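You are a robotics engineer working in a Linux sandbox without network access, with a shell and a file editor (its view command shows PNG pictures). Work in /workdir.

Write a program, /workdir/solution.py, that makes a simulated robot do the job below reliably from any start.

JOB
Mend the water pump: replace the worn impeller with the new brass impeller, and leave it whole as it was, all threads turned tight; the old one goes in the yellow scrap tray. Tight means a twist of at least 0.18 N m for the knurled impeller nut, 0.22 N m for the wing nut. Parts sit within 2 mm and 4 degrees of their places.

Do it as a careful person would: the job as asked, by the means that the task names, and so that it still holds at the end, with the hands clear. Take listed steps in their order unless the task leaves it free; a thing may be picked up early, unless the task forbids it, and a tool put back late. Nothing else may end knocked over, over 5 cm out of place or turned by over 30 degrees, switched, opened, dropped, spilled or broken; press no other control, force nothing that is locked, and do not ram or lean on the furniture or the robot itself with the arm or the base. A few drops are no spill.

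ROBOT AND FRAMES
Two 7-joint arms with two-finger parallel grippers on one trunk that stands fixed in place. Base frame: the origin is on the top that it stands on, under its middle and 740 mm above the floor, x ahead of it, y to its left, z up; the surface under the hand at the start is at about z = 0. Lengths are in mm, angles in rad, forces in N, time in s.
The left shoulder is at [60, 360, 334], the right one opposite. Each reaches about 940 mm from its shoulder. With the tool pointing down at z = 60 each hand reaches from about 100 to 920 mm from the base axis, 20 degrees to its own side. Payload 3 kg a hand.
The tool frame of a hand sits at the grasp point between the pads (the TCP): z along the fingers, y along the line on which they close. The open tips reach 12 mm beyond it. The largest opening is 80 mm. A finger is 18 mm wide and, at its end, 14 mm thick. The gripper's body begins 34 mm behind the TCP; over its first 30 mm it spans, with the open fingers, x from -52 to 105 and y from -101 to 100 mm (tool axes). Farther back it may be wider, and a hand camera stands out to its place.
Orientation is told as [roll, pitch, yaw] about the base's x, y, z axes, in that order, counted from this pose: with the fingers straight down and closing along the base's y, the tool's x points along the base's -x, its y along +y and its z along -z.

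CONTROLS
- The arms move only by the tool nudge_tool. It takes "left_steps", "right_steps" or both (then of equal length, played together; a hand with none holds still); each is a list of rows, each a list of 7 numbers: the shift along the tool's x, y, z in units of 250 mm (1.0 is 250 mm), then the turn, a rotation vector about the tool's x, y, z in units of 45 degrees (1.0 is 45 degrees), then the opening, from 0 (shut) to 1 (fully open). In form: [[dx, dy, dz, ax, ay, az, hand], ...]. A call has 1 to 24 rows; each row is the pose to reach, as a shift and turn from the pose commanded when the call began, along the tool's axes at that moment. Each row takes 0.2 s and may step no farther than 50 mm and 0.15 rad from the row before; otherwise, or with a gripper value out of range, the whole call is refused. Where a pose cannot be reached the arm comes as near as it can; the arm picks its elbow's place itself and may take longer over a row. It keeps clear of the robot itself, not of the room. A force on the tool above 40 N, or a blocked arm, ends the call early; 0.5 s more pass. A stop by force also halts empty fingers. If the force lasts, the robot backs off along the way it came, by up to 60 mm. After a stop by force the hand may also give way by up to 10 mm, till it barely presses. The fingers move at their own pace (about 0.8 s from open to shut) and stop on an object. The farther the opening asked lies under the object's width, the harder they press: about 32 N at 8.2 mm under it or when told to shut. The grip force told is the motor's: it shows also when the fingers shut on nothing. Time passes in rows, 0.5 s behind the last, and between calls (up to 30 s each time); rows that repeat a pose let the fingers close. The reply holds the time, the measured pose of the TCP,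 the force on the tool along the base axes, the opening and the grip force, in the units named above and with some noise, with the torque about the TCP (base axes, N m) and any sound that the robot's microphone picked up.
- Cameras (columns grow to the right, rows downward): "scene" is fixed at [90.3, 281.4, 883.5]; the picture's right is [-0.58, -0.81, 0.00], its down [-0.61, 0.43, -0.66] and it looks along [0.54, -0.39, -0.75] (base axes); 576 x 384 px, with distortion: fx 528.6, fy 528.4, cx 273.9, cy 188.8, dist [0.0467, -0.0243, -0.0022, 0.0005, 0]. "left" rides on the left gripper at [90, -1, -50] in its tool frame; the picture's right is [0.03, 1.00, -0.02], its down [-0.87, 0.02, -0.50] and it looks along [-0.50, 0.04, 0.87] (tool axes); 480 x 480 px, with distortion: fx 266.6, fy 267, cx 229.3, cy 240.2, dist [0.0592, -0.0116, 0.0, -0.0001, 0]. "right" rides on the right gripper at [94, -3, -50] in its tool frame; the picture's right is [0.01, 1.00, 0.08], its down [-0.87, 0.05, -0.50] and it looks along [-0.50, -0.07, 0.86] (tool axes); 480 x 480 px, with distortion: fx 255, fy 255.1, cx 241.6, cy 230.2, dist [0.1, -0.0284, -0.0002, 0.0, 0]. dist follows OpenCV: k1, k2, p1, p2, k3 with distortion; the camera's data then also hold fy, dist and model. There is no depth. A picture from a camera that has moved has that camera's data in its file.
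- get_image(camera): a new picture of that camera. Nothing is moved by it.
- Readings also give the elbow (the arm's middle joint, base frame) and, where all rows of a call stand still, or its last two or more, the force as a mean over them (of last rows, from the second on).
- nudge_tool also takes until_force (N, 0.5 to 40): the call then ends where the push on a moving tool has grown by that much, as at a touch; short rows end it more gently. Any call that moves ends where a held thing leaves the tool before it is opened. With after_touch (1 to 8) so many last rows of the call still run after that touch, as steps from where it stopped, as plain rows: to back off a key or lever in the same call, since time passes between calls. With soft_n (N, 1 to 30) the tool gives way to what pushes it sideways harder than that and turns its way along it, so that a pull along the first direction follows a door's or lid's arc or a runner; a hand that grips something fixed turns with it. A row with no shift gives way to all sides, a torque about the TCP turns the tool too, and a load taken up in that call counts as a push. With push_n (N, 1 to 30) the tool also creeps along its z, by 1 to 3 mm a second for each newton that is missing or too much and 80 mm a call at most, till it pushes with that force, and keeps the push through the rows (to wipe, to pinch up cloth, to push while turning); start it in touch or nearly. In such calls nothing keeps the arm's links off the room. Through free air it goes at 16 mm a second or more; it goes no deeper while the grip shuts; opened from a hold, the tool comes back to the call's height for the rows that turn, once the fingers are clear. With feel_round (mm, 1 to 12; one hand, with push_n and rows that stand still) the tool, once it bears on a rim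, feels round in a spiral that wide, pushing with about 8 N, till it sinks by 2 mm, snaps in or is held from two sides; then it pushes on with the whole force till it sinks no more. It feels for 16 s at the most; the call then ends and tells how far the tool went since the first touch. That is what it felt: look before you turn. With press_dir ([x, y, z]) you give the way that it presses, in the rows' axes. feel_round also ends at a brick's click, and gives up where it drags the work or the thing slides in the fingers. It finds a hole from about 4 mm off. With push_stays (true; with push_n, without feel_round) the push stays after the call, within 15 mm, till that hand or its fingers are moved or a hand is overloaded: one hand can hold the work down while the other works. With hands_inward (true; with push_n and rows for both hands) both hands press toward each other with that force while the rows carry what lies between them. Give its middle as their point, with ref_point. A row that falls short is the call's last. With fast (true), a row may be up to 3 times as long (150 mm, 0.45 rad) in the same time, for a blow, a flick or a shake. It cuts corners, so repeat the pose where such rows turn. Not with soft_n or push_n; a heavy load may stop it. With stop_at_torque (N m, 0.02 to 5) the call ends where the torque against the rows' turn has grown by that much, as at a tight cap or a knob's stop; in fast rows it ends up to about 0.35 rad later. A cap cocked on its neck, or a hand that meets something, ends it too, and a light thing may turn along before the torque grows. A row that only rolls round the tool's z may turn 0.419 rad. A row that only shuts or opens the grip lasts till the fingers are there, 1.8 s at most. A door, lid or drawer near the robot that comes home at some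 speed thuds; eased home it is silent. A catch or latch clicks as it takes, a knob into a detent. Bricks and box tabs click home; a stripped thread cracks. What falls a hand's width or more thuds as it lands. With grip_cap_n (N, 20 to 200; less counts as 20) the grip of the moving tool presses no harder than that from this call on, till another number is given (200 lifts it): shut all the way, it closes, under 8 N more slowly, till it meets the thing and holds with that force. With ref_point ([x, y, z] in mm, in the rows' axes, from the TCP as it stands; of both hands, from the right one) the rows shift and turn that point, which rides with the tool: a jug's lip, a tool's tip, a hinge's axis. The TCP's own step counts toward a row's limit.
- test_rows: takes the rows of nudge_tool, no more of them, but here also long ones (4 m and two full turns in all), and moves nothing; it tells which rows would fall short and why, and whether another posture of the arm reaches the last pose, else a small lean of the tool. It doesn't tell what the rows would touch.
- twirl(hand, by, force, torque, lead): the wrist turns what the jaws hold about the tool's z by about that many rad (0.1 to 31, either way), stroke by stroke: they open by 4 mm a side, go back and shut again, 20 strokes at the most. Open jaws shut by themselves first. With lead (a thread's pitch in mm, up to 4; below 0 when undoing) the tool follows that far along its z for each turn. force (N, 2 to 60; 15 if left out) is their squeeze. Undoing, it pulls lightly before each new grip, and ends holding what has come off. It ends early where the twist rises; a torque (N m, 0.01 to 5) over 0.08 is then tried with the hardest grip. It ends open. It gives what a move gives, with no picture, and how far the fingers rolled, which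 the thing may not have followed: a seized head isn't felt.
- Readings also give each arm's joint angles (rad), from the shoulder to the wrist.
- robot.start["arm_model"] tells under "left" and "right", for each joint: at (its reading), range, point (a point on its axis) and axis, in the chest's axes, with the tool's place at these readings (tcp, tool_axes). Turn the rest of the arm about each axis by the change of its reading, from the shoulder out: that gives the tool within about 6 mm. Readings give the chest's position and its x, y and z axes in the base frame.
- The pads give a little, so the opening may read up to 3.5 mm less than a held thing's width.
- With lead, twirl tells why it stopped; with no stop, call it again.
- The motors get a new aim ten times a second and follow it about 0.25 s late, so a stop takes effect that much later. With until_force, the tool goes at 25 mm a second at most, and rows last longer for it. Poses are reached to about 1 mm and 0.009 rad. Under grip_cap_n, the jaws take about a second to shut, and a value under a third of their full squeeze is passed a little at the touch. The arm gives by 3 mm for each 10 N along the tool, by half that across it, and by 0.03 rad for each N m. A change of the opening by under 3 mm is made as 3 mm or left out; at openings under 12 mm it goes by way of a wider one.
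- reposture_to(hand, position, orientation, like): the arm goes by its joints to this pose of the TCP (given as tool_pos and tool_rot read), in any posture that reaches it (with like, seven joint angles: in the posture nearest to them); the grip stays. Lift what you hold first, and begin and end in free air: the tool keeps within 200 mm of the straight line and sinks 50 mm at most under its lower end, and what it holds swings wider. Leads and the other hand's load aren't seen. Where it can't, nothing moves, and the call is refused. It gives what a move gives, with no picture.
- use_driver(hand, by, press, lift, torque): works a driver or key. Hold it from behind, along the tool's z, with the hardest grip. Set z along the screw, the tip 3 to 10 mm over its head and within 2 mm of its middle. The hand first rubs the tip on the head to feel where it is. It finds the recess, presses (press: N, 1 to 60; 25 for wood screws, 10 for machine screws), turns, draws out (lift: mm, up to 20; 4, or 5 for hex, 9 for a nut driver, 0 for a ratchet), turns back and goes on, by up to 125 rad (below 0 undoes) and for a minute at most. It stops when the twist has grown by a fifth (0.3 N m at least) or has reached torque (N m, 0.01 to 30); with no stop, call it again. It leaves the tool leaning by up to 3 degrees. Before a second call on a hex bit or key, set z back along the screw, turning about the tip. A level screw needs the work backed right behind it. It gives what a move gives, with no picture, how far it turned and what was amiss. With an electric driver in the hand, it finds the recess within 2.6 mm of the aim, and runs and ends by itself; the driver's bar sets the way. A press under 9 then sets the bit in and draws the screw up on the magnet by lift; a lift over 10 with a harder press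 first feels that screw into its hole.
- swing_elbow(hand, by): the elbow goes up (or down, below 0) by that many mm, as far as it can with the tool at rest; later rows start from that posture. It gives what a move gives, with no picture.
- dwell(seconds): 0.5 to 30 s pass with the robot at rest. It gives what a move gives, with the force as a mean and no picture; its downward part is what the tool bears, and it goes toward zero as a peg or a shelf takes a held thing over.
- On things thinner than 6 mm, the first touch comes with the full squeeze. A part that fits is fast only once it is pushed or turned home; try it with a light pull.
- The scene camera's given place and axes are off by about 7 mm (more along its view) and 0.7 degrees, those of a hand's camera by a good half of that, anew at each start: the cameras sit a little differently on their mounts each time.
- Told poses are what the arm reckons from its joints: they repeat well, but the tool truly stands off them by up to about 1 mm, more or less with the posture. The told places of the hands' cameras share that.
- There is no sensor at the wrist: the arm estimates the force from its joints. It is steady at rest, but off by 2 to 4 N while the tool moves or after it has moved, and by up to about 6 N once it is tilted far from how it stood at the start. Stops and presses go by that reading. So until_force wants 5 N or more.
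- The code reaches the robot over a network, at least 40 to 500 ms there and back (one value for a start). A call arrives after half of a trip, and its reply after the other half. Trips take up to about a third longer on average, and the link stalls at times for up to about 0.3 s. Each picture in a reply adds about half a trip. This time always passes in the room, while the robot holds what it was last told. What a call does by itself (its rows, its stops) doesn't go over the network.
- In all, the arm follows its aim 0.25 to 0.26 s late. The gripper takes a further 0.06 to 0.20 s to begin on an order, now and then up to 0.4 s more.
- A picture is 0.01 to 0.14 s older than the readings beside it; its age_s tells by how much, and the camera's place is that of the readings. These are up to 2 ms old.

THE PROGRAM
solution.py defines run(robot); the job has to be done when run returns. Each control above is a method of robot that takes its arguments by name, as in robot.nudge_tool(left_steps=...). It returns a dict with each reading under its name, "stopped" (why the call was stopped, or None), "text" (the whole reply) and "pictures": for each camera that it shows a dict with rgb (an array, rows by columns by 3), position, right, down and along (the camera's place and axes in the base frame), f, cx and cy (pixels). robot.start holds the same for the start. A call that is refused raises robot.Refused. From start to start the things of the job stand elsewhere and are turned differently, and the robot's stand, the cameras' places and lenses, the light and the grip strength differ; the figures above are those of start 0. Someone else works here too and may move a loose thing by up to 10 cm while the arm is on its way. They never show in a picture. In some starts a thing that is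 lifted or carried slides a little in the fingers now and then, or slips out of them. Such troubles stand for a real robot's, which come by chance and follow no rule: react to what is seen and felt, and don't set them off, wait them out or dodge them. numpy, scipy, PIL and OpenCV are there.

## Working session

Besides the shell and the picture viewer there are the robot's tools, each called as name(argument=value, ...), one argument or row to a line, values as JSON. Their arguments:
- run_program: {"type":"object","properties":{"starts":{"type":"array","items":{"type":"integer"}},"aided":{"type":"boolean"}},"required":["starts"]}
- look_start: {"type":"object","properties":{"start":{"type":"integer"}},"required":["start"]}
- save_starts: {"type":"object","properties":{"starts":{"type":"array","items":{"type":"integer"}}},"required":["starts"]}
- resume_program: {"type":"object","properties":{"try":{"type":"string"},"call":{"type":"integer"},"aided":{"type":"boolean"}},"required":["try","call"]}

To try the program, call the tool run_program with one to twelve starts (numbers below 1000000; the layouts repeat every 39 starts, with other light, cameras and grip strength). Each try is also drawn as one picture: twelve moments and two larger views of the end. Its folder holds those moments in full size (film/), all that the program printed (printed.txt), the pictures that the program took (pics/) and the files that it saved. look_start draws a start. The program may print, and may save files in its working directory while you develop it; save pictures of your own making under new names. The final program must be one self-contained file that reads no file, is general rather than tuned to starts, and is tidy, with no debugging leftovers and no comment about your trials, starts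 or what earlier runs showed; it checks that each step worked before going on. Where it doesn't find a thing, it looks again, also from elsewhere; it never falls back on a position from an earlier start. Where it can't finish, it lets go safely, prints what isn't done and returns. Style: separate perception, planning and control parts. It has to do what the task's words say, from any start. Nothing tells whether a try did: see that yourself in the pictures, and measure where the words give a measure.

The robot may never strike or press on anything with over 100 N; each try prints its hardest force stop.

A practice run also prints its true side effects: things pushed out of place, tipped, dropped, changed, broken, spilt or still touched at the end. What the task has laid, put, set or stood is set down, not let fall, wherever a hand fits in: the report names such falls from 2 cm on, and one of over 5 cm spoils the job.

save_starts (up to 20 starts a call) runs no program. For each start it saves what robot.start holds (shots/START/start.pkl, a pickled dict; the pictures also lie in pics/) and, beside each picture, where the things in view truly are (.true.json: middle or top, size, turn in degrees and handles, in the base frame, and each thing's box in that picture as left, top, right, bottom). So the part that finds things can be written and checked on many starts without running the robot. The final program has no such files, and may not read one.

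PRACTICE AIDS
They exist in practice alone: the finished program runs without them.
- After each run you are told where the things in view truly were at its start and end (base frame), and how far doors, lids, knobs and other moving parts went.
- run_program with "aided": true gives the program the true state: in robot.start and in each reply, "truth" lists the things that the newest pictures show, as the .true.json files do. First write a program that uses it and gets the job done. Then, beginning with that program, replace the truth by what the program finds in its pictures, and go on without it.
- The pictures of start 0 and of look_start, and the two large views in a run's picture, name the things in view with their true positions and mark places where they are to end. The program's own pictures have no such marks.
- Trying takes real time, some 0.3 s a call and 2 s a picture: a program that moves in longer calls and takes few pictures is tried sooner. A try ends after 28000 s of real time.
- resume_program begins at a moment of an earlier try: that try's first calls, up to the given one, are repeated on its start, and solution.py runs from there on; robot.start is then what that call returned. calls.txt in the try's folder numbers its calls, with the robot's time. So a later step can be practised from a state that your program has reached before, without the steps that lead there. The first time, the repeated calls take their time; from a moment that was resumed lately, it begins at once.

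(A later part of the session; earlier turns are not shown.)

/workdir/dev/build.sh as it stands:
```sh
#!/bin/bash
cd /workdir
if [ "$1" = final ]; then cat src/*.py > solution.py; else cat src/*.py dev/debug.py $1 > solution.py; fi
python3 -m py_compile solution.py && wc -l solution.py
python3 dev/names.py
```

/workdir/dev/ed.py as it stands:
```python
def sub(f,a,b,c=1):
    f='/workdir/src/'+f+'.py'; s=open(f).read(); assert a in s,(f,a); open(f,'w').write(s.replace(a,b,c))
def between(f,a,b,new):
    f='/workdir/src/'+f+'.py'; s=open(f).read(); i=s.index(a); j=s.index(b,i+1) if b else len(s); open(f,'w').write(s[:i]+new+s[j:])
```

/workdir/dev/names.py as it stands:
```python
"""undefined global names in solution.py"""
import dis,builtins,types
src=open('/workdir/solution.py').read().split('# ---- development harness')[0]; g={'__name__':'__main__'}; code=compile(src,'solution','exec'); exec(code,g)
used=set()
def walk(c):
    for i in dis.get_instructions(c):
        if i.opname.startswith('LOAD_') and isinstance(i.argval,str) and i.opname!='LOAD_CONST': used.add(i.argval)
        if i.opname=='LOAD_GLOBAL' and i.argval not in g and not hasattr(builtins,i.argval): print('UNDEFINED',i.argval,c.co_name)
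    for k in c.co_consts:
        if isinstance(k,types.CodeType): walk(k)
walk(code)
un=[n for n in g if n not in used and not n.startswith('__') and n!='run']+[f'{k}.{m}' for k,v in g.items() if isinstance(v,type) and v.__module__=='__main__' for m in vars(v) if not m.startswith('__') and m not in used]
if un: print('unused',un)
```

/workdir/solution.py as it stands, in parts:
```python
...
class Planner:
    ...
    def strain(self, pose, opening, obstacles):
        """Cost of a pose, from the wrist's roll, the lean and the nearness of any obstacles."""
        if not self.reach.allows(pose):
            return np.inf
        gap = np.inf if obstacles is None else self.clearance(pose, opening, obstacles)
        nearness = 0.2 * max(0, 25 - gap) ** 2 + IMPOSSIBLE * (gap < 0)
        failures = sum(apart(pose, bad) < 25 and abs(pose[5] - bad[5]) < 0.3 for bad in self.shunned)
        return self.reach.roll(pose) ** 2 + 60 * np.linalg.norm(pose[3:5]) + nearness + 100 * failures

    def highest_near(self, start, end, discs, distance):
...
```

run_program(
  starts=[227,32,71,149,202,228,209,207,200,233,222,215],
  aided=true,
)

```text
start 227: the program ran to its end; ended at 1679 s after 826 calls; force stops 0; side effects: none; picture: runs/053_start227/film.png
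truly, at the start (base frame, mm): new brass impeller middle [13.0, -146.0, 5.0], turned -71.0 degrees; pump inlet cover middle [183.0, 42.0, 153.0], turned -97.0 degrees; knurled impeller nut middle [183.0, 42.0, 155.0], turned 141.0 degrees; wing nut middle [192.0, 109.0, 150.0], turned -78.0 degrees; wing nut middle [175.0, -25.0, 151.0], turned 14.0 degrees; pan top [242.0, -232.0, -4.0], turned -83.0 degrees; leaflet middle [448.0, 88.0, 132.0], turned -96.0 degrees; yellow scrap tray middle [242.0, -232.0, 7.0], turned -83.0 degrees
truly, at the end (base frame, mm): pump inlet cover middle [183.0, 42.0, 153.0], turned -97.0 degrees; knurled impeller nut middle [183.0, 42.0, 153.0], turned 11.0 degrees; wing nut middle [192.0, 109.0, 149.0], turned -159.0 degrees; wing nut middle [175.0, -25.0, 149.0], turned 29.0 degrees; worn impeller middle [255.0, -224.0, 9.0], turned -165.0 degrees; pan top [242.0, -232.0, -4.0], turned -83.0 degrees; yellow scrap tray middle [242.0, -232.0, 7.0], turned -83.0 degrees; leaflet middle [448.0, 88.0, 132.0], turned -96.0 degrees
knurled moved 58 FAR off 0 calls 37; cover moved 1 off 0 calls 5; first w moved 51 FAR off 0 calls 37; second  moved 93 FAR off 0 calls 36; 822 The pump is mended.

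start 32: the program ran to its end; ended at 2334 s after 963 calls; force stops 2, the hardest at 52 N; side effects: none; picture: runs/053_start32/film.png
truly, at the start (base frame, mm): new brass impeller middle [13.0, -146.0, 5.0], turned -71.0 degrees; pump inlet cover middle [183.0, 42.0, 153.0], turned -97.0 degrees; wing nut middle [192.0, 109.0, 150.0], turned -78.0 degrees; wing nut middle [175.0, -25.0, 151.0], turned 14.0 degrees; pan top [242.0, -232.0, -4.0], turned -83.0 degrees; leaflet middle [448.0, 88.0, 132.0], turned -96.0 degrees; yellow scrap tray middle [242.0, -232.0, 7.0], turned -83.0 degrees
truly, at the end (base frame, mm): pump inlet cover middle [183.0, 43.0, 153.0], turned -97.0 degrees; knurled impeller nut middle [183.0, 42.0, 153.0], turned 143.0 degrees; wing nut middle [214.0, -133.0, 2.0], turned -74.0 degrees; wing nut middle [174.0, -99.0, 2.0], turned -134.0 degrees; worn impeller middle [258.0, -226.0, 9.0], turned -150.0 degrees; pan top [242.0, -232.0, -4.0], turned -83.0 degrees; yellow scrap tray middle [242.0, -232.0, 7.0], turned -83.0 degrees; leaflet middle [448.0, 88.0, 132.0], turned -96.0 degrees
knurled moved 54 FAR off 2 calls 29; cover moved 1 off 0 calls 5; first w moved 68 FAR off 1 calls 36; 959 Giving up, as the hand cannot get at the first wing nut. Not done: screw on the first wing nut, screw on the second wing nut, check on the worn impeller.

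start 71: the program ran to its end; ended at 1915 s after 940 calls; force stops 0; side effects: none; picture: runs/053_start71/film.png
truly, at the start (base frame, mm): new brass impeller middle [13.0, -146.0, 5.0], turned -71.0 degrees; pump inlet cover middle [183.0, 42.0, 153.0], turned -97.0 degrees; knurled impeller nut middle [183.0, 42.0, 155.0], turned 141.0 degrees; wing nut middle [192.0, 110.0, 150.0], turned -78.0 degrees; wing nut middle [175.0, -25.0, 151.0], turned 14.0 degrees; pan top [242.0, -232.0, -4.0], turned -83.0 degrees; leaflet middle [448.0, 88.0, 132.0], turned -96.0 degrees
truly, at the end (base frame, mm): pump inlet cover middle [183.0, 42.0, 153.0], turned -97.0 degrees; knurled impeller nut middle [183.0, 42.0, 153.0], turned 47.0 degrees; wing nut middle [192.0, 110.0, 149.0], turned 38.0 degrees; wing nut middle [175.0, -25.0, 149.0], turned 6.0 degrees; worn impeller middle [256.0, -224.0, 9.0], turned -168.0 degrees; pan top [242.0, -232.0, -4.0], turned -83.0 degrees; yellow scrap tray middle [242.0, -232.0, 7.0], turned -83.0 degrees; leaflet middle [451.0, 89.0, 132.0], turned -95.0 degrees
knurled moved 14 FAR off 0 calls 6; cover moved 0 off 0 calls 6; first w moved 56 FAR off 1 calls 37; second  moved 61 FAR off 0 calls 33; 927 The pump is mended.

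start 149: the program ran to its end; ended at 1604 s after 827 calls; force stops 0; side effects: none; picture: runs/053_start149/film.png
truly, at the start (base frame, mm): new brass impeller middle [13.0, -146.0, 5.0], turned -71.0 degrees; pump inlet cover middle [183.0, 42.0, 153.0], turned -97.0 degrees; knurled impeller nut middle [183.0, 42.0, 155.0], turned 141.0 degrees; wing nut middle [192.0, 109.0, 150.0], turned -78.0 degrees; wing nut middle [175.0, -25.0, 151.0], turned 14.0 degrees; pan top [242.0, -232.0, -4.0], turned -83.0 degrees; leaflet middle [448.0, 88.0, 132.0], turned -96.0 degrees
truly, at the end (base frame, mm): pump inlet cover middle [184.0, 43.0, 153.0], turned -97.0 degrees; knurled impeller nut middle [183.0, 42.0, 153.0], turned 11.0 degrees; wing nut middle [192.0, 109.0, 149.0], turned 44.0 degrees; wing nut middle [175.0, -25.0, 149.0], turned 26.0 degrees; worn impeller middle [256.0, -225.0, 9.0], turned -179.0 degrees; pan top [242.0, -232.0, -4.0], turned -83.0 degrees; yellow scrap tray middle [242.0, -232.0, 7.0], turned -83.0 degrees; leaflet middle [448.0, 88.0, 132.0], turned -96.0 degrees
knurled moved 54 FAR off 0 calls 37; cover moved 47 off 0 calls 20; first w moved 44 FAR off 0 calls 34; second  moved 92 FAR off 0 calls 37; 820 The pump is mended.

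start 202: the program ran to its end; ended at 1991 s after 966 calls; force stops 0; side effects: none; picture: runs/053_start202/film.png
truly, at the start (base frame, mm): new brass impeller middle [473.0, 116.0, 7.0], turned -10.0 degrees; pump inlet cover middle [714.0, 52.0, 170.0], turned -166.0 degrees; knurled impeller nut middle [714.0, 52.0, 170.0], turned -166.0 degrees; wing nut middle [787.0, 71.0, 168.0], turned 65.0 degrees; wing nut middle [642.0, 34.0, 168.0], turned -77.0 degrees; pan top [441.0, -115.0, -4.0], turned -123.0 degrees
truly, at the end (base frame, mm): pump inlet cover middle [715.0, 52.0, 170.0], turned -165.0 degrees; wing nut middle [787.0, 71.0, 166.0], turned -137.0 degrees; wing nut middle [642.0, 34.0, 166.0], turned -147.0 degrees; worn impeller middle [441.0, -117.0, 11.0], turned 180.0 degrees; pan top [441.0, -115.0, -4.0], turned -123.0 degrees; yellow scrap tray middle [441.0, -115.0, 7.0], turned -123.0 degrees; leaflet middle [816.0, -214.0, 121.0], turned -170.0 degrees
knurled moved 88 off 0 calls 37; cover moved 41 off 0 calls 25; first w moved 70 off 0 calls 25; second  moved 87 off 0 calls 38; 965 The pump is mended.

start 228: the program ran to its end; ended at 1883 s after 943 calls; force stops 0; side effects: none; picture: runs/053_start228/film.png
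truly, at the start (base frame, mm): new brass impeller middle [555.0, -108.0, 6.0], turned 144.0 degrees; pump inlet cover middle [624.0, -244.0, 155.0], turned 176.0 degrees; knurled impeller nut middle [624.0, -244.0, 155.0], turned 162.0 degrees; wing nut middle [692.0, -249.0, 151.0], turned 176.0 degrees; wing nut middle [556.0, -240.0, 151.0], turned 176.0 degrees; pan top [413.0, -267.0, -3.0], turned 29.0 degrees; leaflet middle [544.0, -525.0, 131.0], turned 175.0 degrees; yellow scrap tray middle [413.0, -267.0, 8.0], turned 29.0 degrees
truly, at the end (base frame, mm): new brass impeller middle [625.0, -244.0, 131.0], turned 116.0 degrees; pump inlet cover middle [624.0, -244.0, 155.0], turned 176.0 degrees; knurled impeller nut middle [624.0, -244.0, 154.0], turned -22.0 degrees; wing nut middle [692.0, -249.0, 151.0], turned 10.0 degrees; wing nut middle [556.0, -240.0, 151.0], turned 8.0 degrees; worn impeller middle [413.0, -268.0, 10.0], turned -166.0 degrees; pan top [413.0, -267.0, -3.0], turned 29.0 degrees; yellow scrap tray middle [413.0, -267.0, 8.0], turned 29.0 degrees; leaflet middle [544.0, -525.0, 131.0], turned 175.0 degrees
knurled moved 60 off 0 calls 28; cover moved 52 off 0 calls 25; first w moved 49 off 0 calls 25; second  moved 49 off 0 calls 42; 942 The pump is mended.

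start 209: the program ran to its end; ended at 2196 s after 940 calls; force stops 0; side effects: none; picture: runs/053_start209/film.png
truly, at the start (base frame, mm): new brass impeller middle [513.0, -112.0, 13.0], turned 175.0 degrees; pump inlet cover middle [614.0, -258.0, 177.0], turned 178.0 degrees; knurled impeller nut middle [614.0, -258.0, 179.0], turned 164.0 degrees; wing nut middle [689.0, -261.0, 173.0], turned 178.0 degrees; wing nut middle [539.0, -255.0, 173.0], turned 178.0 degrees; pan top [334.0, -190.0, 2.0], turned 165.0 degrees; leaflet middle [663.0, -516.0, 137.0], turned -180.0 degrees
truly, at the end (base frame, mm): new brass impeller middle [614.0, -258.0, 151.0], turned 178.0 degrees; pump inlet cover middle [614.0, -258.0, 177.0], turned 178.0 degrees; knurled impeller nut middle [614.0, -258.0, 177.0], turned 81.0 degrees; wing nut middle [689.0, -261.0, 173.0], turned -62.0 degrees; wing nut middle [539.0, -255.0, 173.0], turned -72.0 degrees; worn impeller middle [335.0, -192.0, 17.0], turned -117.0 degrees; pan top [334.0, -190.0, 3.0], turned 165.0 degrees; yellow scrap tray middle [334.0, -190.0, 14.0], turned 165.0 degrees
knurled moved 41 off 0 calls 108; cover moved 41 off 0 calls 24; first w moved 100 off 0 calls 26; second  moved 48 off 0 calls 37; 939 The pump is mended.

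start 207: the program ran to its end; ended at 1916 s after 903 calls; force stops 0; side effects: none; picture: runs/053_start207/film.png
truly, at the start (base frame, mm): new brass impeller middle [420.0, -165.0, 7.0], turned 85.0 degrees; pump inlet cover middle [615.0, -292.0, 158.0], turned 172.0 degrees; knurled impeller nut middle [615.0, -292.0, 157.0], turned 172.0 degrees; wing nut middle [683.0, -302.0, 155.0], turned 25.0 degrees; wing nut middle [546.0, -283.0, 154.0], turned 172.0 degrees; pan top [320.0, -337.0, -2.0], turned -178.0 degrees; leaflet middle [569.0, -562.0, 132.0], turned 175.0 degrees; yellow scrap tray middle [320.0, -337.0, 9.0], turned -178.0 degrees
truly, at the end (base frame, mm): new brass impeller middle [615.0, -292.0, 134.0], turned 52.0 degrees; pump inlet cover middle [615.0, -293.0, 158.0], turned 172.0 degrees; knurled impeller nut middle [615.0, -292.0, 157.0], turned 177.0 degrees; wing nut middle [683.0, -302.0, 153.0], turned 126.0 degrees; wing nut middle [546.0, -283.0, 153.0], turned 166.0 degrees; worn impeller middle [335.0, -336.0, 11.0], turned 150.0 degrees; pan top [320.0, -337.0, -2.0], turned -178.0 degrees; yellow scrap tray middle [320.0, -337.0, 9.0], turned -178.0 degrees; leaflet middle [569.0, -562.0, 132.0], turned 175.0 degrees
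knurled moved 76 off 0 calls 45; cover moved 50 off 0 calls 25; first w moved 61 off 1 calls 28; second  moved 54 off 0 calls 28; 902 The pump is mended.

start 200: the program ran to its end; ended at 1902 s after 932 calls; force stops 0; side effects: none; picture: runs/053_start200/film.png
truly, at the start (base frame, mm): new brass impeller middle [562.0, 323.0, 11.0], turned 83.0 degrees; pump inlet cover middle [757.0, 338.0, 172.0], turned -145.0 degrees; knurled impeller nut middle [757.0, 338.0, 172.0], turned -145.0 degrees; wing nut middle [818.0, 380.0, 169.0], turned 118.0 degrees; wing nut middle [696.0, 295.0, 168.0], turned -145.0 degrees; pan top [574.0, 99.0, 0.0], turned -127.0 degrees
truly, at the end (base frame, mm): pump inlet cover middle [757.0, 337.0, 172.0], turned -146.0 degrees; knurled impeller nut middle [757.0, 338.0, 172.0], turned -60.0 degrees; wing nut middle [818.0, 380.0, 168.0], turned 37.0 degrees; wing nut middle [696.0, 295.0, 168.0], turned -138.0 degrees; worn impeller middle [574.0, 97.0, 14.0], turned 179.0 degrees; pan top [574.0, 99.0, 0.0], turned -127.0 degrees; yellow scrap tray middle [574.0, 99.0, 11.0], turned -127.0 degrees; leaflet middle [924.0, 171.0, 120.0], turned -154.0 degrees
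knurled moved 70 off 0 calls 28; cover moved 68 off 0 calls 25; first w moved 82 off 0 calls 28; second  moved 68 off 1 calls 28; 931 The pump is mended.

start 233: the program ran to its end; ended at 2214 s after 957 calls; force stops 0; side effects: none; picture: runs/053_start233/film.png
truly, at the start (base frame, mm): new brass impeller middle [388.0, -126.0, 12.0], turned -49.0 degrees; pump inlet cover middle [643.0, -246.0, 166.0], turned 175.0 degrees; knurled impeller nut middle [643.0, -246.0, 166.0], turned -73.0 degrees; wing nut middle [713.0, -252.0, 162.0], turned -69.0 degrees; wing nut middle [572.0, -240.0, 163.0], turned 141.0 degrees; pan top [336.0, -287.0, 2.0], turned 173.0 degrees; yellow scrap tray middle [336.0, -287.0, 12.0], turned 173.0 degrees
truly, at the end (base frame, mm): new brass impeller middle [643.0, -246.0, 142.0], turned -65.0 degrees; pump inlet cover middle [643.0, -246.0, 166.0], turned 175.0 degrees; knurled impeller nut middle [643.0, -246.0, 166.0], turned -148.0 degrees; wing nut middle [713.0, -252.0, 162.0], turned -127.0 degrees; wing nut middle [572.0, -240.0, 162.0], turned -107.0 degrees; worn impeller middle [360.0, -281.0, 16.0], turned 150.0 degrees; pan top [336.0, -287.0, 2.0], turned 173.0 degrees; yellow scrap tray middle [336.0, -287.0, 12.0], turned 173.0 degrees; leaflet middle [698.0, -473.0, 132.0], turned 162.0 degrees
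knurled moved 98 off 0 calls 37; cover moved 87 off 0 calls 25; first w moved 41 off 0 calls 35; second  moved 62 off 0 calls 63; 956 The pump is mended.

start 222: the program ran to its end; ended at 1767 s after 907 calls; force stops 0; side effects: none; picture: runs/053_start222/film.png
truly, at the start (base frame, mm): new brass impeller middle [565.0, 377.0, 4.0], turned 121.0 degrees; pump inlet cover middle [754.0, 374.0, 150.0], turned -144.0 degrees; knurled impeller nut middle [754.0, 374.0, 150.0], turned -144.0 degrees; wing nut middle [808.0, 414.0, 148.0], turned 175.0 degrees; wing nut middle [699.0, 335.0, 147.0], turned 9.0 degrees; pan top [506.0, 223.0, -6.0], turned -128.0 degrees
truly, at the end (base frame, mm): pump inlet cover middle [754.0, 374.0, 150.0], turned -144.0 degrees; knurled impeller nut middle [754.0, 374.0, 150.0], turned -45.0 degrees; wing nut middle [808.0, 414.0, 146.0], turned -27.0 degrees; wing nut middle [699.0, 335.0, 146.0], turned -62.0 degrees; worn impeller middle [506.0, 221.0, 8.0], turned 180.0 degrees; pan top [506.0, 223.0, -6.0], turned -128.0 degrees; yellow scrap tray middle [506.0, 223.0, 5.0], turned -128.0 degrees; leaflet middle [870.0, 112.0, 132.0], turned -145.0 degrees
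knurled moved 68 off 0 calls 24; cover moved 1 off 1 calls 5; first w moved 95 off 1 calls 25; second  moved 55 off 0 calls 24; 906 The pump is mended.

start 215: the program ran to its end; ended at 1717 s after 853 calls; force stops 0; side effects: none; picture: runs/053_start215/film.png
truly, at the start (base frame, mm): new brass impeller middle [463.0, -134.0, 10.0], turned 53.0 degrees; pump inlet cover middle [617.0, -260.0, 152.0], turned 179.0 degrees; knurled impeller nut middle [617.0, -260.0, 152.0], turned 179.0 degrees; wing nut middle [682.0, -261.0, 150.0], turned -108.0 degrees; wing nut middle [551.0, -258.0, 149.0], turned 179.0 degrees; pan top [324.0, -171.0, 1.0], turned 166.0 degrees; leaflet middle [527.0, -540.0, 131.0], turned 177.0 degrees
truly, at the end (base frame, mm): new brass impeller middle [616.0, -260.0, 130.0], turned 58.0 degrees; pump inlet cover middle [617.0, -259.0, 152.0], turned 179.0 degrees; knurled impeller nut middle [617.0, -260.0, 152.0], turned -65.0 degrees; wing nut middle [682.0, -261.0, 148.0], turned -115.0 degrees; wing nut middle [551.0, -258.0, 148.0], turned 71.0 degrees; worn impeller middle [324.0, -172.0, 14.0], turned -119.0 degrees; pan top [324.0, -171.0, 1.0], turned 166.0 degrees; yellow scrap tray middle [324.0, -171.0, 12.0], turned 166.0 degrees
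knurled moved 62 off 0 calls 37; cover moved 41 off 0 calls 25; first w moved 56 off 0 calls 36; second  moved 75 off 0 calls 28; 852 The pump is mended.
```

```bash
cd /workdir/dev; cp final_048.py ../solution.py; for s in 32 71 227 149 202 228 209 207 200 233 222 215; do echo "== $s"; python lg.py 053_start$s print | grep -v "tight at\|mended" | cut -c1-110 | uniq -f1 -c | head -12; python lg.py 053_start$s 1 2000 | grep -i "leant\|blocked\|40 N\|force on the tool\|out of reach\|struck\|touch.*leaflet" | cut -c1-250 | head -6; done
```

```text
== 32
      1 393 PRINT Trying again, as the arm refused a move (it found no way there; nothing moved).
      1 633 PRINT Trying again, as the arm met something.
      1 651 PRINT Trying again, as the fingers missed the first wing nut.
      4 679 PRINT Trying again, as the arm met something.
      3 745 PRINT Trying again, as the fingers missed the first wing nut.
     11 829 PRINT Trying again, as the hand cannot get at the first wing nut.
      1 959 PRINT Giving up, as the hand cannot get at the first wing nut. Not done: screw on the first wing nut, scre
695 t1536 bring_out/reach_to/travel [ 171.4 -100.9   38. ] -0.003 -0.138 -2.337 F[2. 1. 1.] Mz-0.08 w26.4 g0  stopped in row 11 (right hand): the force on the tool passed its limit at 52 N (the readings are from after the stop)
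727 t1636 bring_out/reach_to/travel [ 171.8 -101.7   41.8] 0.002 -0.152 -2.344 F[2. 0. 0.] Mz-0.07 w26.8 g0  stopped in row 11 (right hand): the force on the tool passed its limit at 40 N (the readings are from after the stop)
== 71
      2 335 PRINT Trying again, as the part slipped out of the fingers.
      1 442 PRINT Trying again, as the arm met something.
      1 502 PRINT Trying again, as the arm refused a move (it found no way there; nothing moved).
      1 659 PRINT Trying again, as the fingers missed the cover.
442 t958 carry/reach_to/travel [ 427.2 -247.2   29.8] 0.002 -0.167 0.789 F[0. 1. 1.] Mz-0.07 w23.1 g31 HELD [1.1 0.3 6.7] tilt 0 the right forearm leant on something, up to 24 N | stopped in row 3 (right hand): the arm was blocked
== 227
      1 389 PRINT Trying again, as the arm refused a move (it found no way there; nothing moved).
== 149
      1 392 PRINT Trying again, as the arm refused a move (it found no way there; nothing moved).
== 202
      1 868 PRINT Trying again, as the fingers missed the second wing nut.
== 228
      1 498 PRINT Trying again, as the fingers missed the brass impeller.
== 209
335 t780 park/unscrew/spin [ 614.2 -257.4  191. ] -0.003 0.000 -3.065 F[-0. -2.  1.] Mz-0.2 w25.3 g40 nut [614.0, -257.0, 185.0] y-166.0 t0 
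== 207
      1 94 PRINT Trying again, as the arm met something.
330 t687 park/unscrew/spin [ 615.2 -293.1  163.9] -0.002 0.003 -3.128 F[-1. -2. -3.] Mz0.08 w22.0 g40 nut [615.0, -292.0, 158.0] y70.0 t0 
366 t765 park/unscrew/spin [ 615.  -292.5  170.2] 0.003 0.002 -3.124 F[-2. -0. -3.] Mz-0.01 w22.7 g40 nut [615.0, -292.0, 164.0] y-147.0 t0 
561 t1154 screw_on/screw_down/spin [ 615.4 -292.4  168.5] 0.000 0.002 -1.347 F[ 1. -2. -3.] Mz0.12 w23.0 g40 nut [615.0, -292.0, 162.0] y91.0 t0 
== 200
== 233
283 t650 unscrew/spin/grip [ 642.7 -246.   172.2] -0.005 0.007 -1.265 F[ 0. -0.  2.] Mz-0.14 w24.1 g40 nut [643.0, -246.0, 166.0] y-73.0 t0 
284 t654 park/unscrew/spin [ 643.1 -246.   173.4] 0.000 -0.003 -3.046 F[ 1. -3.  2.] Mz-0.11 w24.1 g40 nut [643.0, -246.0, 167.0] y-175.0 t0 
301 t691 unscrew/spin/grip [ 642.8 -246.7  173. ] 0.009 -0.002 -1.265 F[3. 1. 4.] Mz0.05 w23.8 g40 nut [643.0, -246.0, 168.0] y73.0 t0 
302 t694 park/unscrew/spin [ 642.2 -246.2  174.2] -0.002 0.004 -3.047 F[2. 1. 2.] Mz-0.08 w23.6 g40 nut [643.0, -246.0, 169.0] y-28.0 t0 
310 t711 unscrew/spin/grip [ 642.5 -246.   174.3] -0.001 0.005 -1.272 F[ 0. -0.  4.] Mz-0.04 w24.1 g40 nut [643.0, -246.0, 169.0] y-28.0 t0 
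311 t714 park/unscrew/spin [ 643.1 -246.3  175.2] 0.000 -0.002 -3.053 F[ 2. -0.  3.] Mz-0.1 w24.1 g40 nut [643.0, -246.0, 170.0] y-130.0 t0 
== 222
== 215
```

```bash
cd /workdir/dev; python lg.py 053_start32 620 700 | grep -v "guess_lying\| PIC " | cut -c1-235; echo; python lg.py 053_start71 439 444 | cut -c1-200; echo;  python lg.py 053_start207 91 96 | cut -c1-260; echo; python lg.py 053_start227 386 392 | cut -c1-200
```

```text
620 t1291 look_round/reach_to/travel [ 164.7 -110.6  163.5] 0.031 -0.128 -2.239 F[2. 1. 2.] Mz0.01 w79.6 g0  
622 t1292 look_round/reach_to/travel [ 164.7 -111.6  243. ] 0.033 -0.126 -2.241 F[2. 0. 0.] Mz-0.16 w79.6 g0  
623 t1296 cross/swing_to/reposture [168.9 -84.7 243.3] 0.028 0.030 1.944 F[ 1. -0.  0.] Mz-0.07 w79.6 g0  
624 t1301 look_round/reach_to/travel [169.  -85.4 133.6] 0.030 0.030 1.946 F[2. 0. 2.] Mz-0.03 w79.6 g0  
626 t1303 look_round/reach_to/travel [168.7 -85.5 243. ] 0.028 0.030 1.944 F[2. 1. 1.] Mz-0.04 w79.6 g0  
627 t1306 cross/swing_to/reposture [ 189.1 -101.3  243.3] -0.037 0.014 -0.161 F[ 1.  0. -0.] Mz-0.02 w79.6 g0  
628 t1309 look_round/reach_to/travel [ 189.7 -101.2  178.5] -0.037 0.016 -0.157 F[ 1. -0.  2.] Mz-0.06 w79.6 g0  
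629 SEE inspect standing first wing nut 0.51 [174.2 -99.  -10.4] rise -148.1 err [ 0.2 -0.  -2.2] dyaw -0.2 tilt 0/0
629 SEE inspect lying first wing nut 0.51 [174.  -98.9  -8.8] rise -146.5 err [ 0.2  0.  -0.6] dyaw -1.1 tilt 1/0
630 t1315 bring_out/reach_to/travel [ 189.1 -101.9  243.1] -0.037 0.014 -0.159 F[1. 1. 0.] Mz-0.2 w26.4 g0  
631 t1321 cross/swing_to/reposture [ 189.1 -101.4  243.3] 0.016 -0.038 -2.395 F[ 1.  1. -1.] Mz-0.14 w26.4 g0  
632 t1322 reach_to/travel/cross [ 171.8 -101.9  242.9] -0.002 -0.148 -2.338 F[2. 1. 0.] Mz-0.15 w26.4 g0  
633 t1331 bring_out/reach_to/travel [ 171.9 -101.6   41.4] 0.000 -0.146 -2.335 F[ 1.  1. -1.] Mz-0.07 w26.4 g0  stopped in row 11 (right hand): TOUCH
633 PRINT Trying again, as the arm met something.
634 t1332 pursue/recover/grip [ 171.9 -101.6   41.4] 0.000 -0.146 -2.337 F[ 2.  1. -1.] Mz-0.08 w38.4 g0  
635 t1335 pursue/recover [ 172.6 -101.   242.7] 0.002 -0.150 -2.345 F[ 2.  2. -1.] Mz-0.06 w38.4 g0  
636 t1340 inspect/look_round/reach_to [ 165.1 -110.5  163.6] 0.037 -0.140 -2.252 F[2. 1. 1.] Mz-0.08 w80.0 g0  
638 t1341 look_round/reach_to/travel [ 165.  -110.2  243.2] 0.037 -0.138 -2.252 F[ 2.  0. -0.] Mz-0.16 w80.0 g0  
639 t1345 cross/swing_to/reposture [168.8 -85.4 243.1] 0.028 0.028 1.944 F[ 1.  1. -0.] Mz-0.15 w80.0 g0  
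640 t1350 look_round/reach_to/travel [168.8 -85.4 134. ] 0.028 0.026 1.948 F[2. 0. 2.] Mz-0.06 w80.0 g0  
642 t1352 look_round/reach_to/travel [168.5 -85.6 243. ] 0.026 0.028 1.946 F[2. 1. 0.] Mz-0.07 w80.0 g0  
643 t1355 cross/swing_to/reposture [ 188.5 -101.2  243.3] -0.038 0.012 -0.155 F[1. 1. 1.] Mz-0.13 w80.0 g0  
644 t1358 look_round/reach_to/travel [ 188.7 -101.7  179.1] -0.038 0.014 -0.154 F[2. 1. 2.] Mz0.01 w80.0 g0  
645 SEE inspect standing first wing nut 0.50 [174.3 -99.  -10.4] rise -148.1 err [ 0.3  0.  -2.2] dyaw -0.7 tilt 0/0
645 SEE inspect lying first wing nut 0.51 [174.5 -98.8  -8.8] rise -146.5 err [ 0.4  0.1 -0.6] dyaw -1.0 tilt 1/0
646 t1364 bring_out/reach_to/travel [ 188.9 -101.6  243.4] -0.037 0.012 -0.155 F[ 2.  0. -0.] Mz-0.19 w26.0 g0  
647 t1371 cross/swing_to/reposture [ 188.6 -101.3  242.9] 0.014 -0.037 -2.405 F[2. 1. 0.] Mz-0.03 w26.0 g0  
648 t1372 reach_to/travel/cross [ 171.5 -102.1  242.7] -0.002 -0.152 -2.349 F[2. 1. 0.] Mz-0.06 w26.0 g0  
649 t1381 bring_out/reach_to/travel [ 171.6 -101.4   35.5] -0.009 -0.127 -2.340 F[-1. -2.  7.] Mz0.2 w26.0 g0  
650 t1382 fit/bring_out/lower [ 171.6 -101.3   34.5] -0.011 -0.120 -2.340 F[-1. -6.  8.] Mz0.12 w26.0 g0  stopped in row 3 (right hand): TOUCH
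651 t1383 bring_out/seize/grip [ 171.6 -101.3   34.7] -0.011 -0.120 -2.340 F[ 2. -0. -1.] Mz-0.14 w0.0 g25  
651 PRINT Trying again, as the fingers missed the first wing nut.
652 t1384 pursue/recover/grip [ 171.6 -101.3   34.6] -0.011 -0.120 -2.340 F[ 2. -0. -1.] Mz-0.15 w12.0 g0  
653 t1387 pursue/recover [ 171.1 -100.5  243.6] -0.007 -0.119 -2.344 F[1. 1. 0.] Mz-0.12 w12.0 g0  
654 t1392 glimpses/look_round/reach_to [ 165.1 -109.8  153.3] 0.039 -0.138 -2.245 F[2. 1. 1.] Mz-0.02 w80.0 g0  
656 t1394 look_round/reach_to/travel [ 164.9 -110.5  243.9] 0.038 -0.134 -2.246 F[ 1.  0. -1.] Mz-0.15 w80.0 g0  
657 t1397 cross/swing_to/reposture [168.9 -85.3 243. ] 0.030 0.028 1.943 F[ 0.  1. -0.] Mz-0.09 w80.0 g0  
658 t1402 look_round/reach_to/travel [168.7 -84.8 137.9] 0.031 0.028 1.946 F[ 1.  2. -0.] Mz0.07 w80.0 g0  
660 t1404 look_round/reach_to/travel [168.8 -85.1 243.6] 0.030 0.028 1.944 F[ 2.  1. -1.] Mz-0.11 w80.0 g0  
661 t1408 cross/swing_to/reposture [ 189.  -101.5  243.4] -0.029 0.014 -0.159 F[-0.  1.  0.] Mz-0.11 w80.0 g0  
662 t1410 look_round/reach_to/travel [ 188.9 -101.   183.5] -0.029 0.014 -0.157 F[2. 0. 2.] Mz-0.02 w80.0 g0  
664 t1435 look_round/reach_to/travel [ 188.9 -101.9  243.6] -0.029 0.014 -0.157 F[ 2.  1. -0.] Mz-0.04 w80.0 g0  
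665 t1441 cross/swing_to/reposture [ 164.4 -110.6  243.3] 0.035 -0.126 -2.243 F[2. 2. 0.] Mz-0.14 w80.0 g0  
666 t1445 look_round/reach_to/travel [ 164.8 -110.8  165.6] 0.035 -0.126 -2.243 F[2. 1. 0.] Mz-0.11 w80.0 g0  
668 t1447 look_round/reach_to/travel [ 164.7 -111.5  243.7] 0.035 -0.124 -2.245 F[ 1.  1. -1.] Mz-0.22 w80.0 g0  
669 t1450 cross/swing_to/reposture [168.4 -85.  242.8] 0.028 0.031 1.944 F[2. 0. 1.] Mz-0.04 w80.0 g0  
670 t1455 look_round/reach_to/travel [168.4 -85.  135.1] 0.029 0.030 1.946 F[2. 2. 2.] Mz-0.03 w80.0 g0  
672 t1457 look_round/reach_to/travel [168.5 -85.7 243.2] 0.026 0.030 1.944 F[ 1. -0.  0.] Mz-0.15 w80.0 g0  
673 t1461 cross/swing_to/reposture [ 189.1 -101.5  243. ] -0.040 0.012 -0.159 F[1. 2. 0.] Mz-0.03 w80.0 g0  
674 t1464 look_round/reach_to/travel [ 188.9 -100.9  180.9] -0.040 0.014 -0.156 F[1. 0. 1.] Mz0.05 w80.0 g0  
675 SEE inspect standing first wing nut 0.51 [174.2 -98.9 -10.4] rise -148.1 err [ 0.2  0.1 -2.2] dyaw 0.2 tilt 0/0
675 SEE inspect lying first wing nut 0.53 [174.4 -98.6  -8.7] rise -146.4 err [ 0.3  0.1 -0.5] dyaw -0.7 tilt 2/0
676 t1469 bring_out/reach_to/travel [ 188.5 -102.5  243.3] -0.038 0.012 -0.156 F[ 2.  1. -1.] Mz-0.14 w26.4 g0  
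677 t1476 cross/swing_to/reposture [ 188.9 -101.7  243.1] 0.014 -0.036 -2.389 F[1. 1. 0.] Mz-0.05 w26.4 g0  
678 t1476 reach_to/travel/cross [ 171.1 -101.7  243.1] 0.000 -0.154 -2.332 F[ 1.  1. -1.] Mz-0.11 w26.4 g0  
679 t1486 bring_out/reach_to/travel [ 171.6 -101.7   37.9] -0.004 -0.143 -2.328 F[0. 0. 0.] Mz-0.02 w26.4 g0  stopped in row 11 (right hand): TOUCH
679 PRINT Trying again, as the arm met something.
680 t1487 pursue/recover/grip [ 171.2 -101.7   38.4] -0.002 -0.145 -2.334 F[-0. -2.  2.] Mz0.06 w38.4 g0  
681 t1490 pursue/recover [ 172.5 -100.3  243.6] 0.005 -0.150 -2.340 F[ 2.  0. -1.] Mz-0.23 w38.4 g0  
682 t1494 inspect/look_round/reach_to [ 165.5 -109.3  163.9] 0.040 -0.136 -2.248 F[1. 1. 1.] Mz-0.02 w79.2 g0  
684 t1496 look_round/reach_to/travel [ 165.  -109.3  243.6] 0.042 -0.134 -2.250 F[ 2.  1. -1.] Mz-0.07 w79.2 g0  
685 t1500 cross/swing_to/reposture [168.7 -85.2 243.3] 0.028 0.030 1.946 F[2. 0. 1.] Mz-0.05 w79.2 g0  
686 t1505 look_round/reach_to/travel [168.7 -84.7 133.9] 0.030 0.028 1.950 F[ 2. -0. -0.] Mz0.05 w79.2 g0  
688 t1506 look_round/reach_to/travel [168.8 -84.9 243.4] 0.028 0.028 1.948 F[ 2.  1. -1.] Mz-0.18 w79.2 g0  
689 t1510 cross/swing_to/reposture [ 188.9 -101.   243.5] -0.035 0.014 -0.157 F[2. 2. 1.] Mz0.12 w79.2 g0  
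690 t1513 look_round/reach_to/travel [ 188.6 -101.3  178.7] -0.035 0.016 -0.156 F[1. 2. 0.] Mz0.02 w79.2 g0  
691 SEE inspect standing first wing nut 0.52 [174.  -99.  -10.5] rise -148.2 err [ 0.   0.  -2.3] dyaw -0.3 tilt 0/0
691 SEE inspect lying first wing nut 0.53 [174.4 -98.7  -9. ] rise -146.7 err [ 0.2  0.1 -0.8] dyaw -0.8 tilt 2/0
692 t1519 bring_out/reach_to/travel [ 188.8 -101.7  242.9] -0.040 0.007 -0.157 F[2. 1. 0.] Mz-0.17 w26.4 g0  
693 t1525 cross/swing_to/reposture [ 188.6 -101.1  242.9] 0.016 -0.038 -2.403 F[2. 1. 1.] Mz-0.01 w26.4 g0  
694 t1526 reach_to/travel/cross [ 171.5 -102.   243.2] -0.002 -0.147 -2.344 F[2. 1. 0.] Mz-0.14 w26.4 g0  
695 t1536 bring_out/reach_to/travel [ 171.4 -100.9   38. ] -0.003 -0.138 -2.337 F[2. 1. 1.] Mz-0.08 w26.4 g0  stopped in row 11 (right hand): the force on the tool passed its limit at 52 N (the readings are from after the stop)
695 PRINT Trying again, as the arm met something.
696 t1537 pursue/recover/grip [ 171.3 -101.    38. ] -0.003 -0.140 -2.337 F[2. 1. 0.] Mz-0.14 w38.4 g0  
697 t1540 pursue/recover [ 171.9 -101.9  243.2] 0.000 -0.136 -2.339 F[2. 2. 0.] Mz-0.11 w38.4 g0  
698 t1545 inspect/look_round/reach_to [ 165.4 -111.5  163.3] 0.033 -0.140 -2.241 F[1. 1. 1.] Mz-0.07 w80.0 g0  
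700 t1546 look_round/reach_to/travel [ 165.  -111.5  243. ] 0.033 -0.136 -2.243 F[1. 2. 1.] Mz-0.09 w80.0 g0  

439 t950 cross/swing_to/reposture [183.4  41.7 276.8] 0.034 -0.155 1.761 F[1. 0. 1.] Mz-0.08 w23.1 g31 HELD [0.8 0.1 7.8] tilt 2 
440 t953 reach_to/travel/cross [ 426.7 -248.   276.8] -0.002 -0.167 0.784 F[-0.  2. -1.] Mz-0.08 w23.1 g31 HELD [ 1.1 -0.2  7.7] tilt 0 
441 t955 carry/reach_to/travel [ 426.4 -247.8   83.5] 0.000 -0.167 0.789 F[1. 0. 1.] Mz0.14 w23.1 g31 HELD [0.3 0.1 7.6] tilt 0 
442 t958 carry/reach_to/travel [ 427.2 -247.2   29.8] 0.002 -0.167 0.789 F[0. 1. 1.] Mz-0.07 w23.1 g31 HELD [1.1 0.3 6.7] tilt 0 the right forearm leant on something, up to 24 N | stopped in row 3 (ri
442 PRINT Trying again, as the arm met something.
443 t959 pursue/recover/grip [ 427.2 -247.3   29.9] 0.002 -0.167 0.789 F[0. 1. 1.] Mz-0.07 w23.1 g31 HELD [1.1 0.3 6.8] tilt 0 
444 t963 pursue/recover [ 427.3 -247.5  244.1] 0.002 -0.167 0.787 F[ 0.  1. -0.] Mz-0.15 w23.0 g31 HELD [1.  0.6 7. ] tilt 0 

91 t210 spin/engage/travel [ 547.3 -283.2  195.9] -0.002 -0.002 -0.827 F[ 0. -0. -1.] Mz0.14 w20.5 g0 nut [546.0, -283.0, 160.0] y-98.0 t0 
92 t211 spin/engage/settle [ 547.3 -282.9  186.1] -0.002 -0.002 -0.827 F[ 0.  1. -1.] Mz0.06 w20.5 g0 nut [546.0, -283.0, 160.0] y-98.0 t0 
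93 t212 spin/engage/settle [ 547.5 -283.7  183. ] 0.000 -0.002 -0.829 F[-2.  0. -0.] Mz0.12 w20.5 g0 nut [546.0, -283.0, 160.0] y-98.0 t0 
94 t213 spin/engage/settle [ 547.5 -283.4  183. ] 0.002 -0.005 -0.827 F[-2.  1.  0.] Mz0.07 w20.5 g0 nut [546.0, -283.0, 160.0] y-98.0 t0 stopped in row 1 (right hand): TOUCH
94 PRINT Trying again, as the arm met something.
95 t215 pursue/recover/grip [ 547.3 -283.7  182.7] -0.002 0.002 -0.827 F[-1.  1. -0.] Mz0.01 w32.4 g0  
96 t216 pursue/recover [ 547.  -283.7  221.1] -0.002 0.002 -0.827 F[-1. -1. -1.] Mz-0.17 w32.4 g0  

386 t781 cross/swing_to/reposture [ 122.6 -170.5  256.5] 0.085 0.218 1.644 F[-0. -0.  0.] Mz0.39 w37.6 g0  
387 t782 reach_to/travel/cross [ 122.7 -170.5  256.5] 0.087 0.216 1.642 F[-0. -1.  0.] Mz0.34 w37.6 g0  
388 t783 swing_to/swing_to/reposture [  68.1 -158.5  256.7] 0.022 0.408 1.902 F[-0.  0.  1.] Mz0.27 w37.6 g0  
389 t784 swing_to/swing_to/reposture [  40.3 -153.3  256.1] 0.054 0.570 2.047 F[-1. -0.  3.] Mz0.43 w37.6 g0  
389 PRINT Trying again, as the arm refused a move (it found no way there; nothing moved).
390 t786 pursue/recover/grip [  40.4 -153.3  256.1] 0.061 0.571 2.051 F[-2. -0.  3.] Mz0.37 w49.6 g0  
391 t786 pursue/recover [  40.4 -153.3  256.1] 0.061 0.571 2.051 F[-2. -0.  3.] Mz0.36 w49.6 g0  
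392 t788 see_on_bench/reach_to/travel [  40.4 -153.1  264.3] 0.070 0.588 2.056 F[-1. -1.  1.] Mz0.13 w37.6 g0  
```

```bash
cd /workdir/dev; python - <<'E'
from ed import *
sub('e_planning','nearness + 100 * failures\n','nearness + 100 * failures ** 2\n')
E
./build.sh final; awk 'length>110' ../solution.py; grep -c "harness\|pickle\|truth" ../solution.py; cp ../solution.py final_054.py; sed -n '/^class Seeker/,/^    def see_on_pump/p' ../solution.py | head -50
```

```text
2054 solution.py
0
class Seeker:
    """Moves the hand's camera about to see where a part is now."""

    def __init__(self, hand):
        self.hand, self.arm, self.plan = hand, hand.arm, hand.plan

    def look(self, target, height, roll, slant):
        arm = self.arm
        pose = arm.reach.viewpoint(target, height, roll, slant)
        with suppress(Refusal):
            arm.travel(pose, self.plan.passing_level(arm.aim, pose, None, 0))
        return arm.look()

    def look_round(self, part, place):
        """Pictures of a place from three sides, as close as suits the part."""
        views, self.arm.opening = [], WIDEST
        for roll in (2.1, 0, -2.1):
            with suppress(Refusal):
                self.hand.reach_to(self.plan.lookout(part, place, roll))
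            views.append(self.arm.look())
        return views

    def look_over(self, place):
        """Pictures of a place and its surroundings, from well above the pump."""
        self.arm.opening = WIDEST
        height = self.plan.level + CAMERA_BEHIND + 30 - place[2]
        return [self.look(place, height, roll, 0.35) for roll in np.linspace(-2.2, 2.2, 4)]

    @staticmethod
    def believe(part, score, seen, enough=SEEN):
        """Take a sighting for the part's pose if its score is good enough."""
        if score > enough:
            part.position, part.axes, part.lost = seen.position, seen.axes, False
        return score > enough

    def see_tray(self):
        plan = self.plan
        views = [self.look(plan.tray.position, plan.level + 110, roll, 0.12) for roll in (-0.9, 0.9)]
        plan.tray = find_tray(views, plan.bench) or plan.tray

    def see_spot(self, spot):
        """Look at a place before it is used, in case the brass impeller now stands there."""
        plan, spare = self.plan, self.plan.parts[-1]
        seen = find_spare(self.look_round(spare, spot), plan.pump, plan.bench, plan.tray)
        if seen:
            spare.position, spare.axes = seen.position, seen.axes

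    def see_on_pump(self, part):
```

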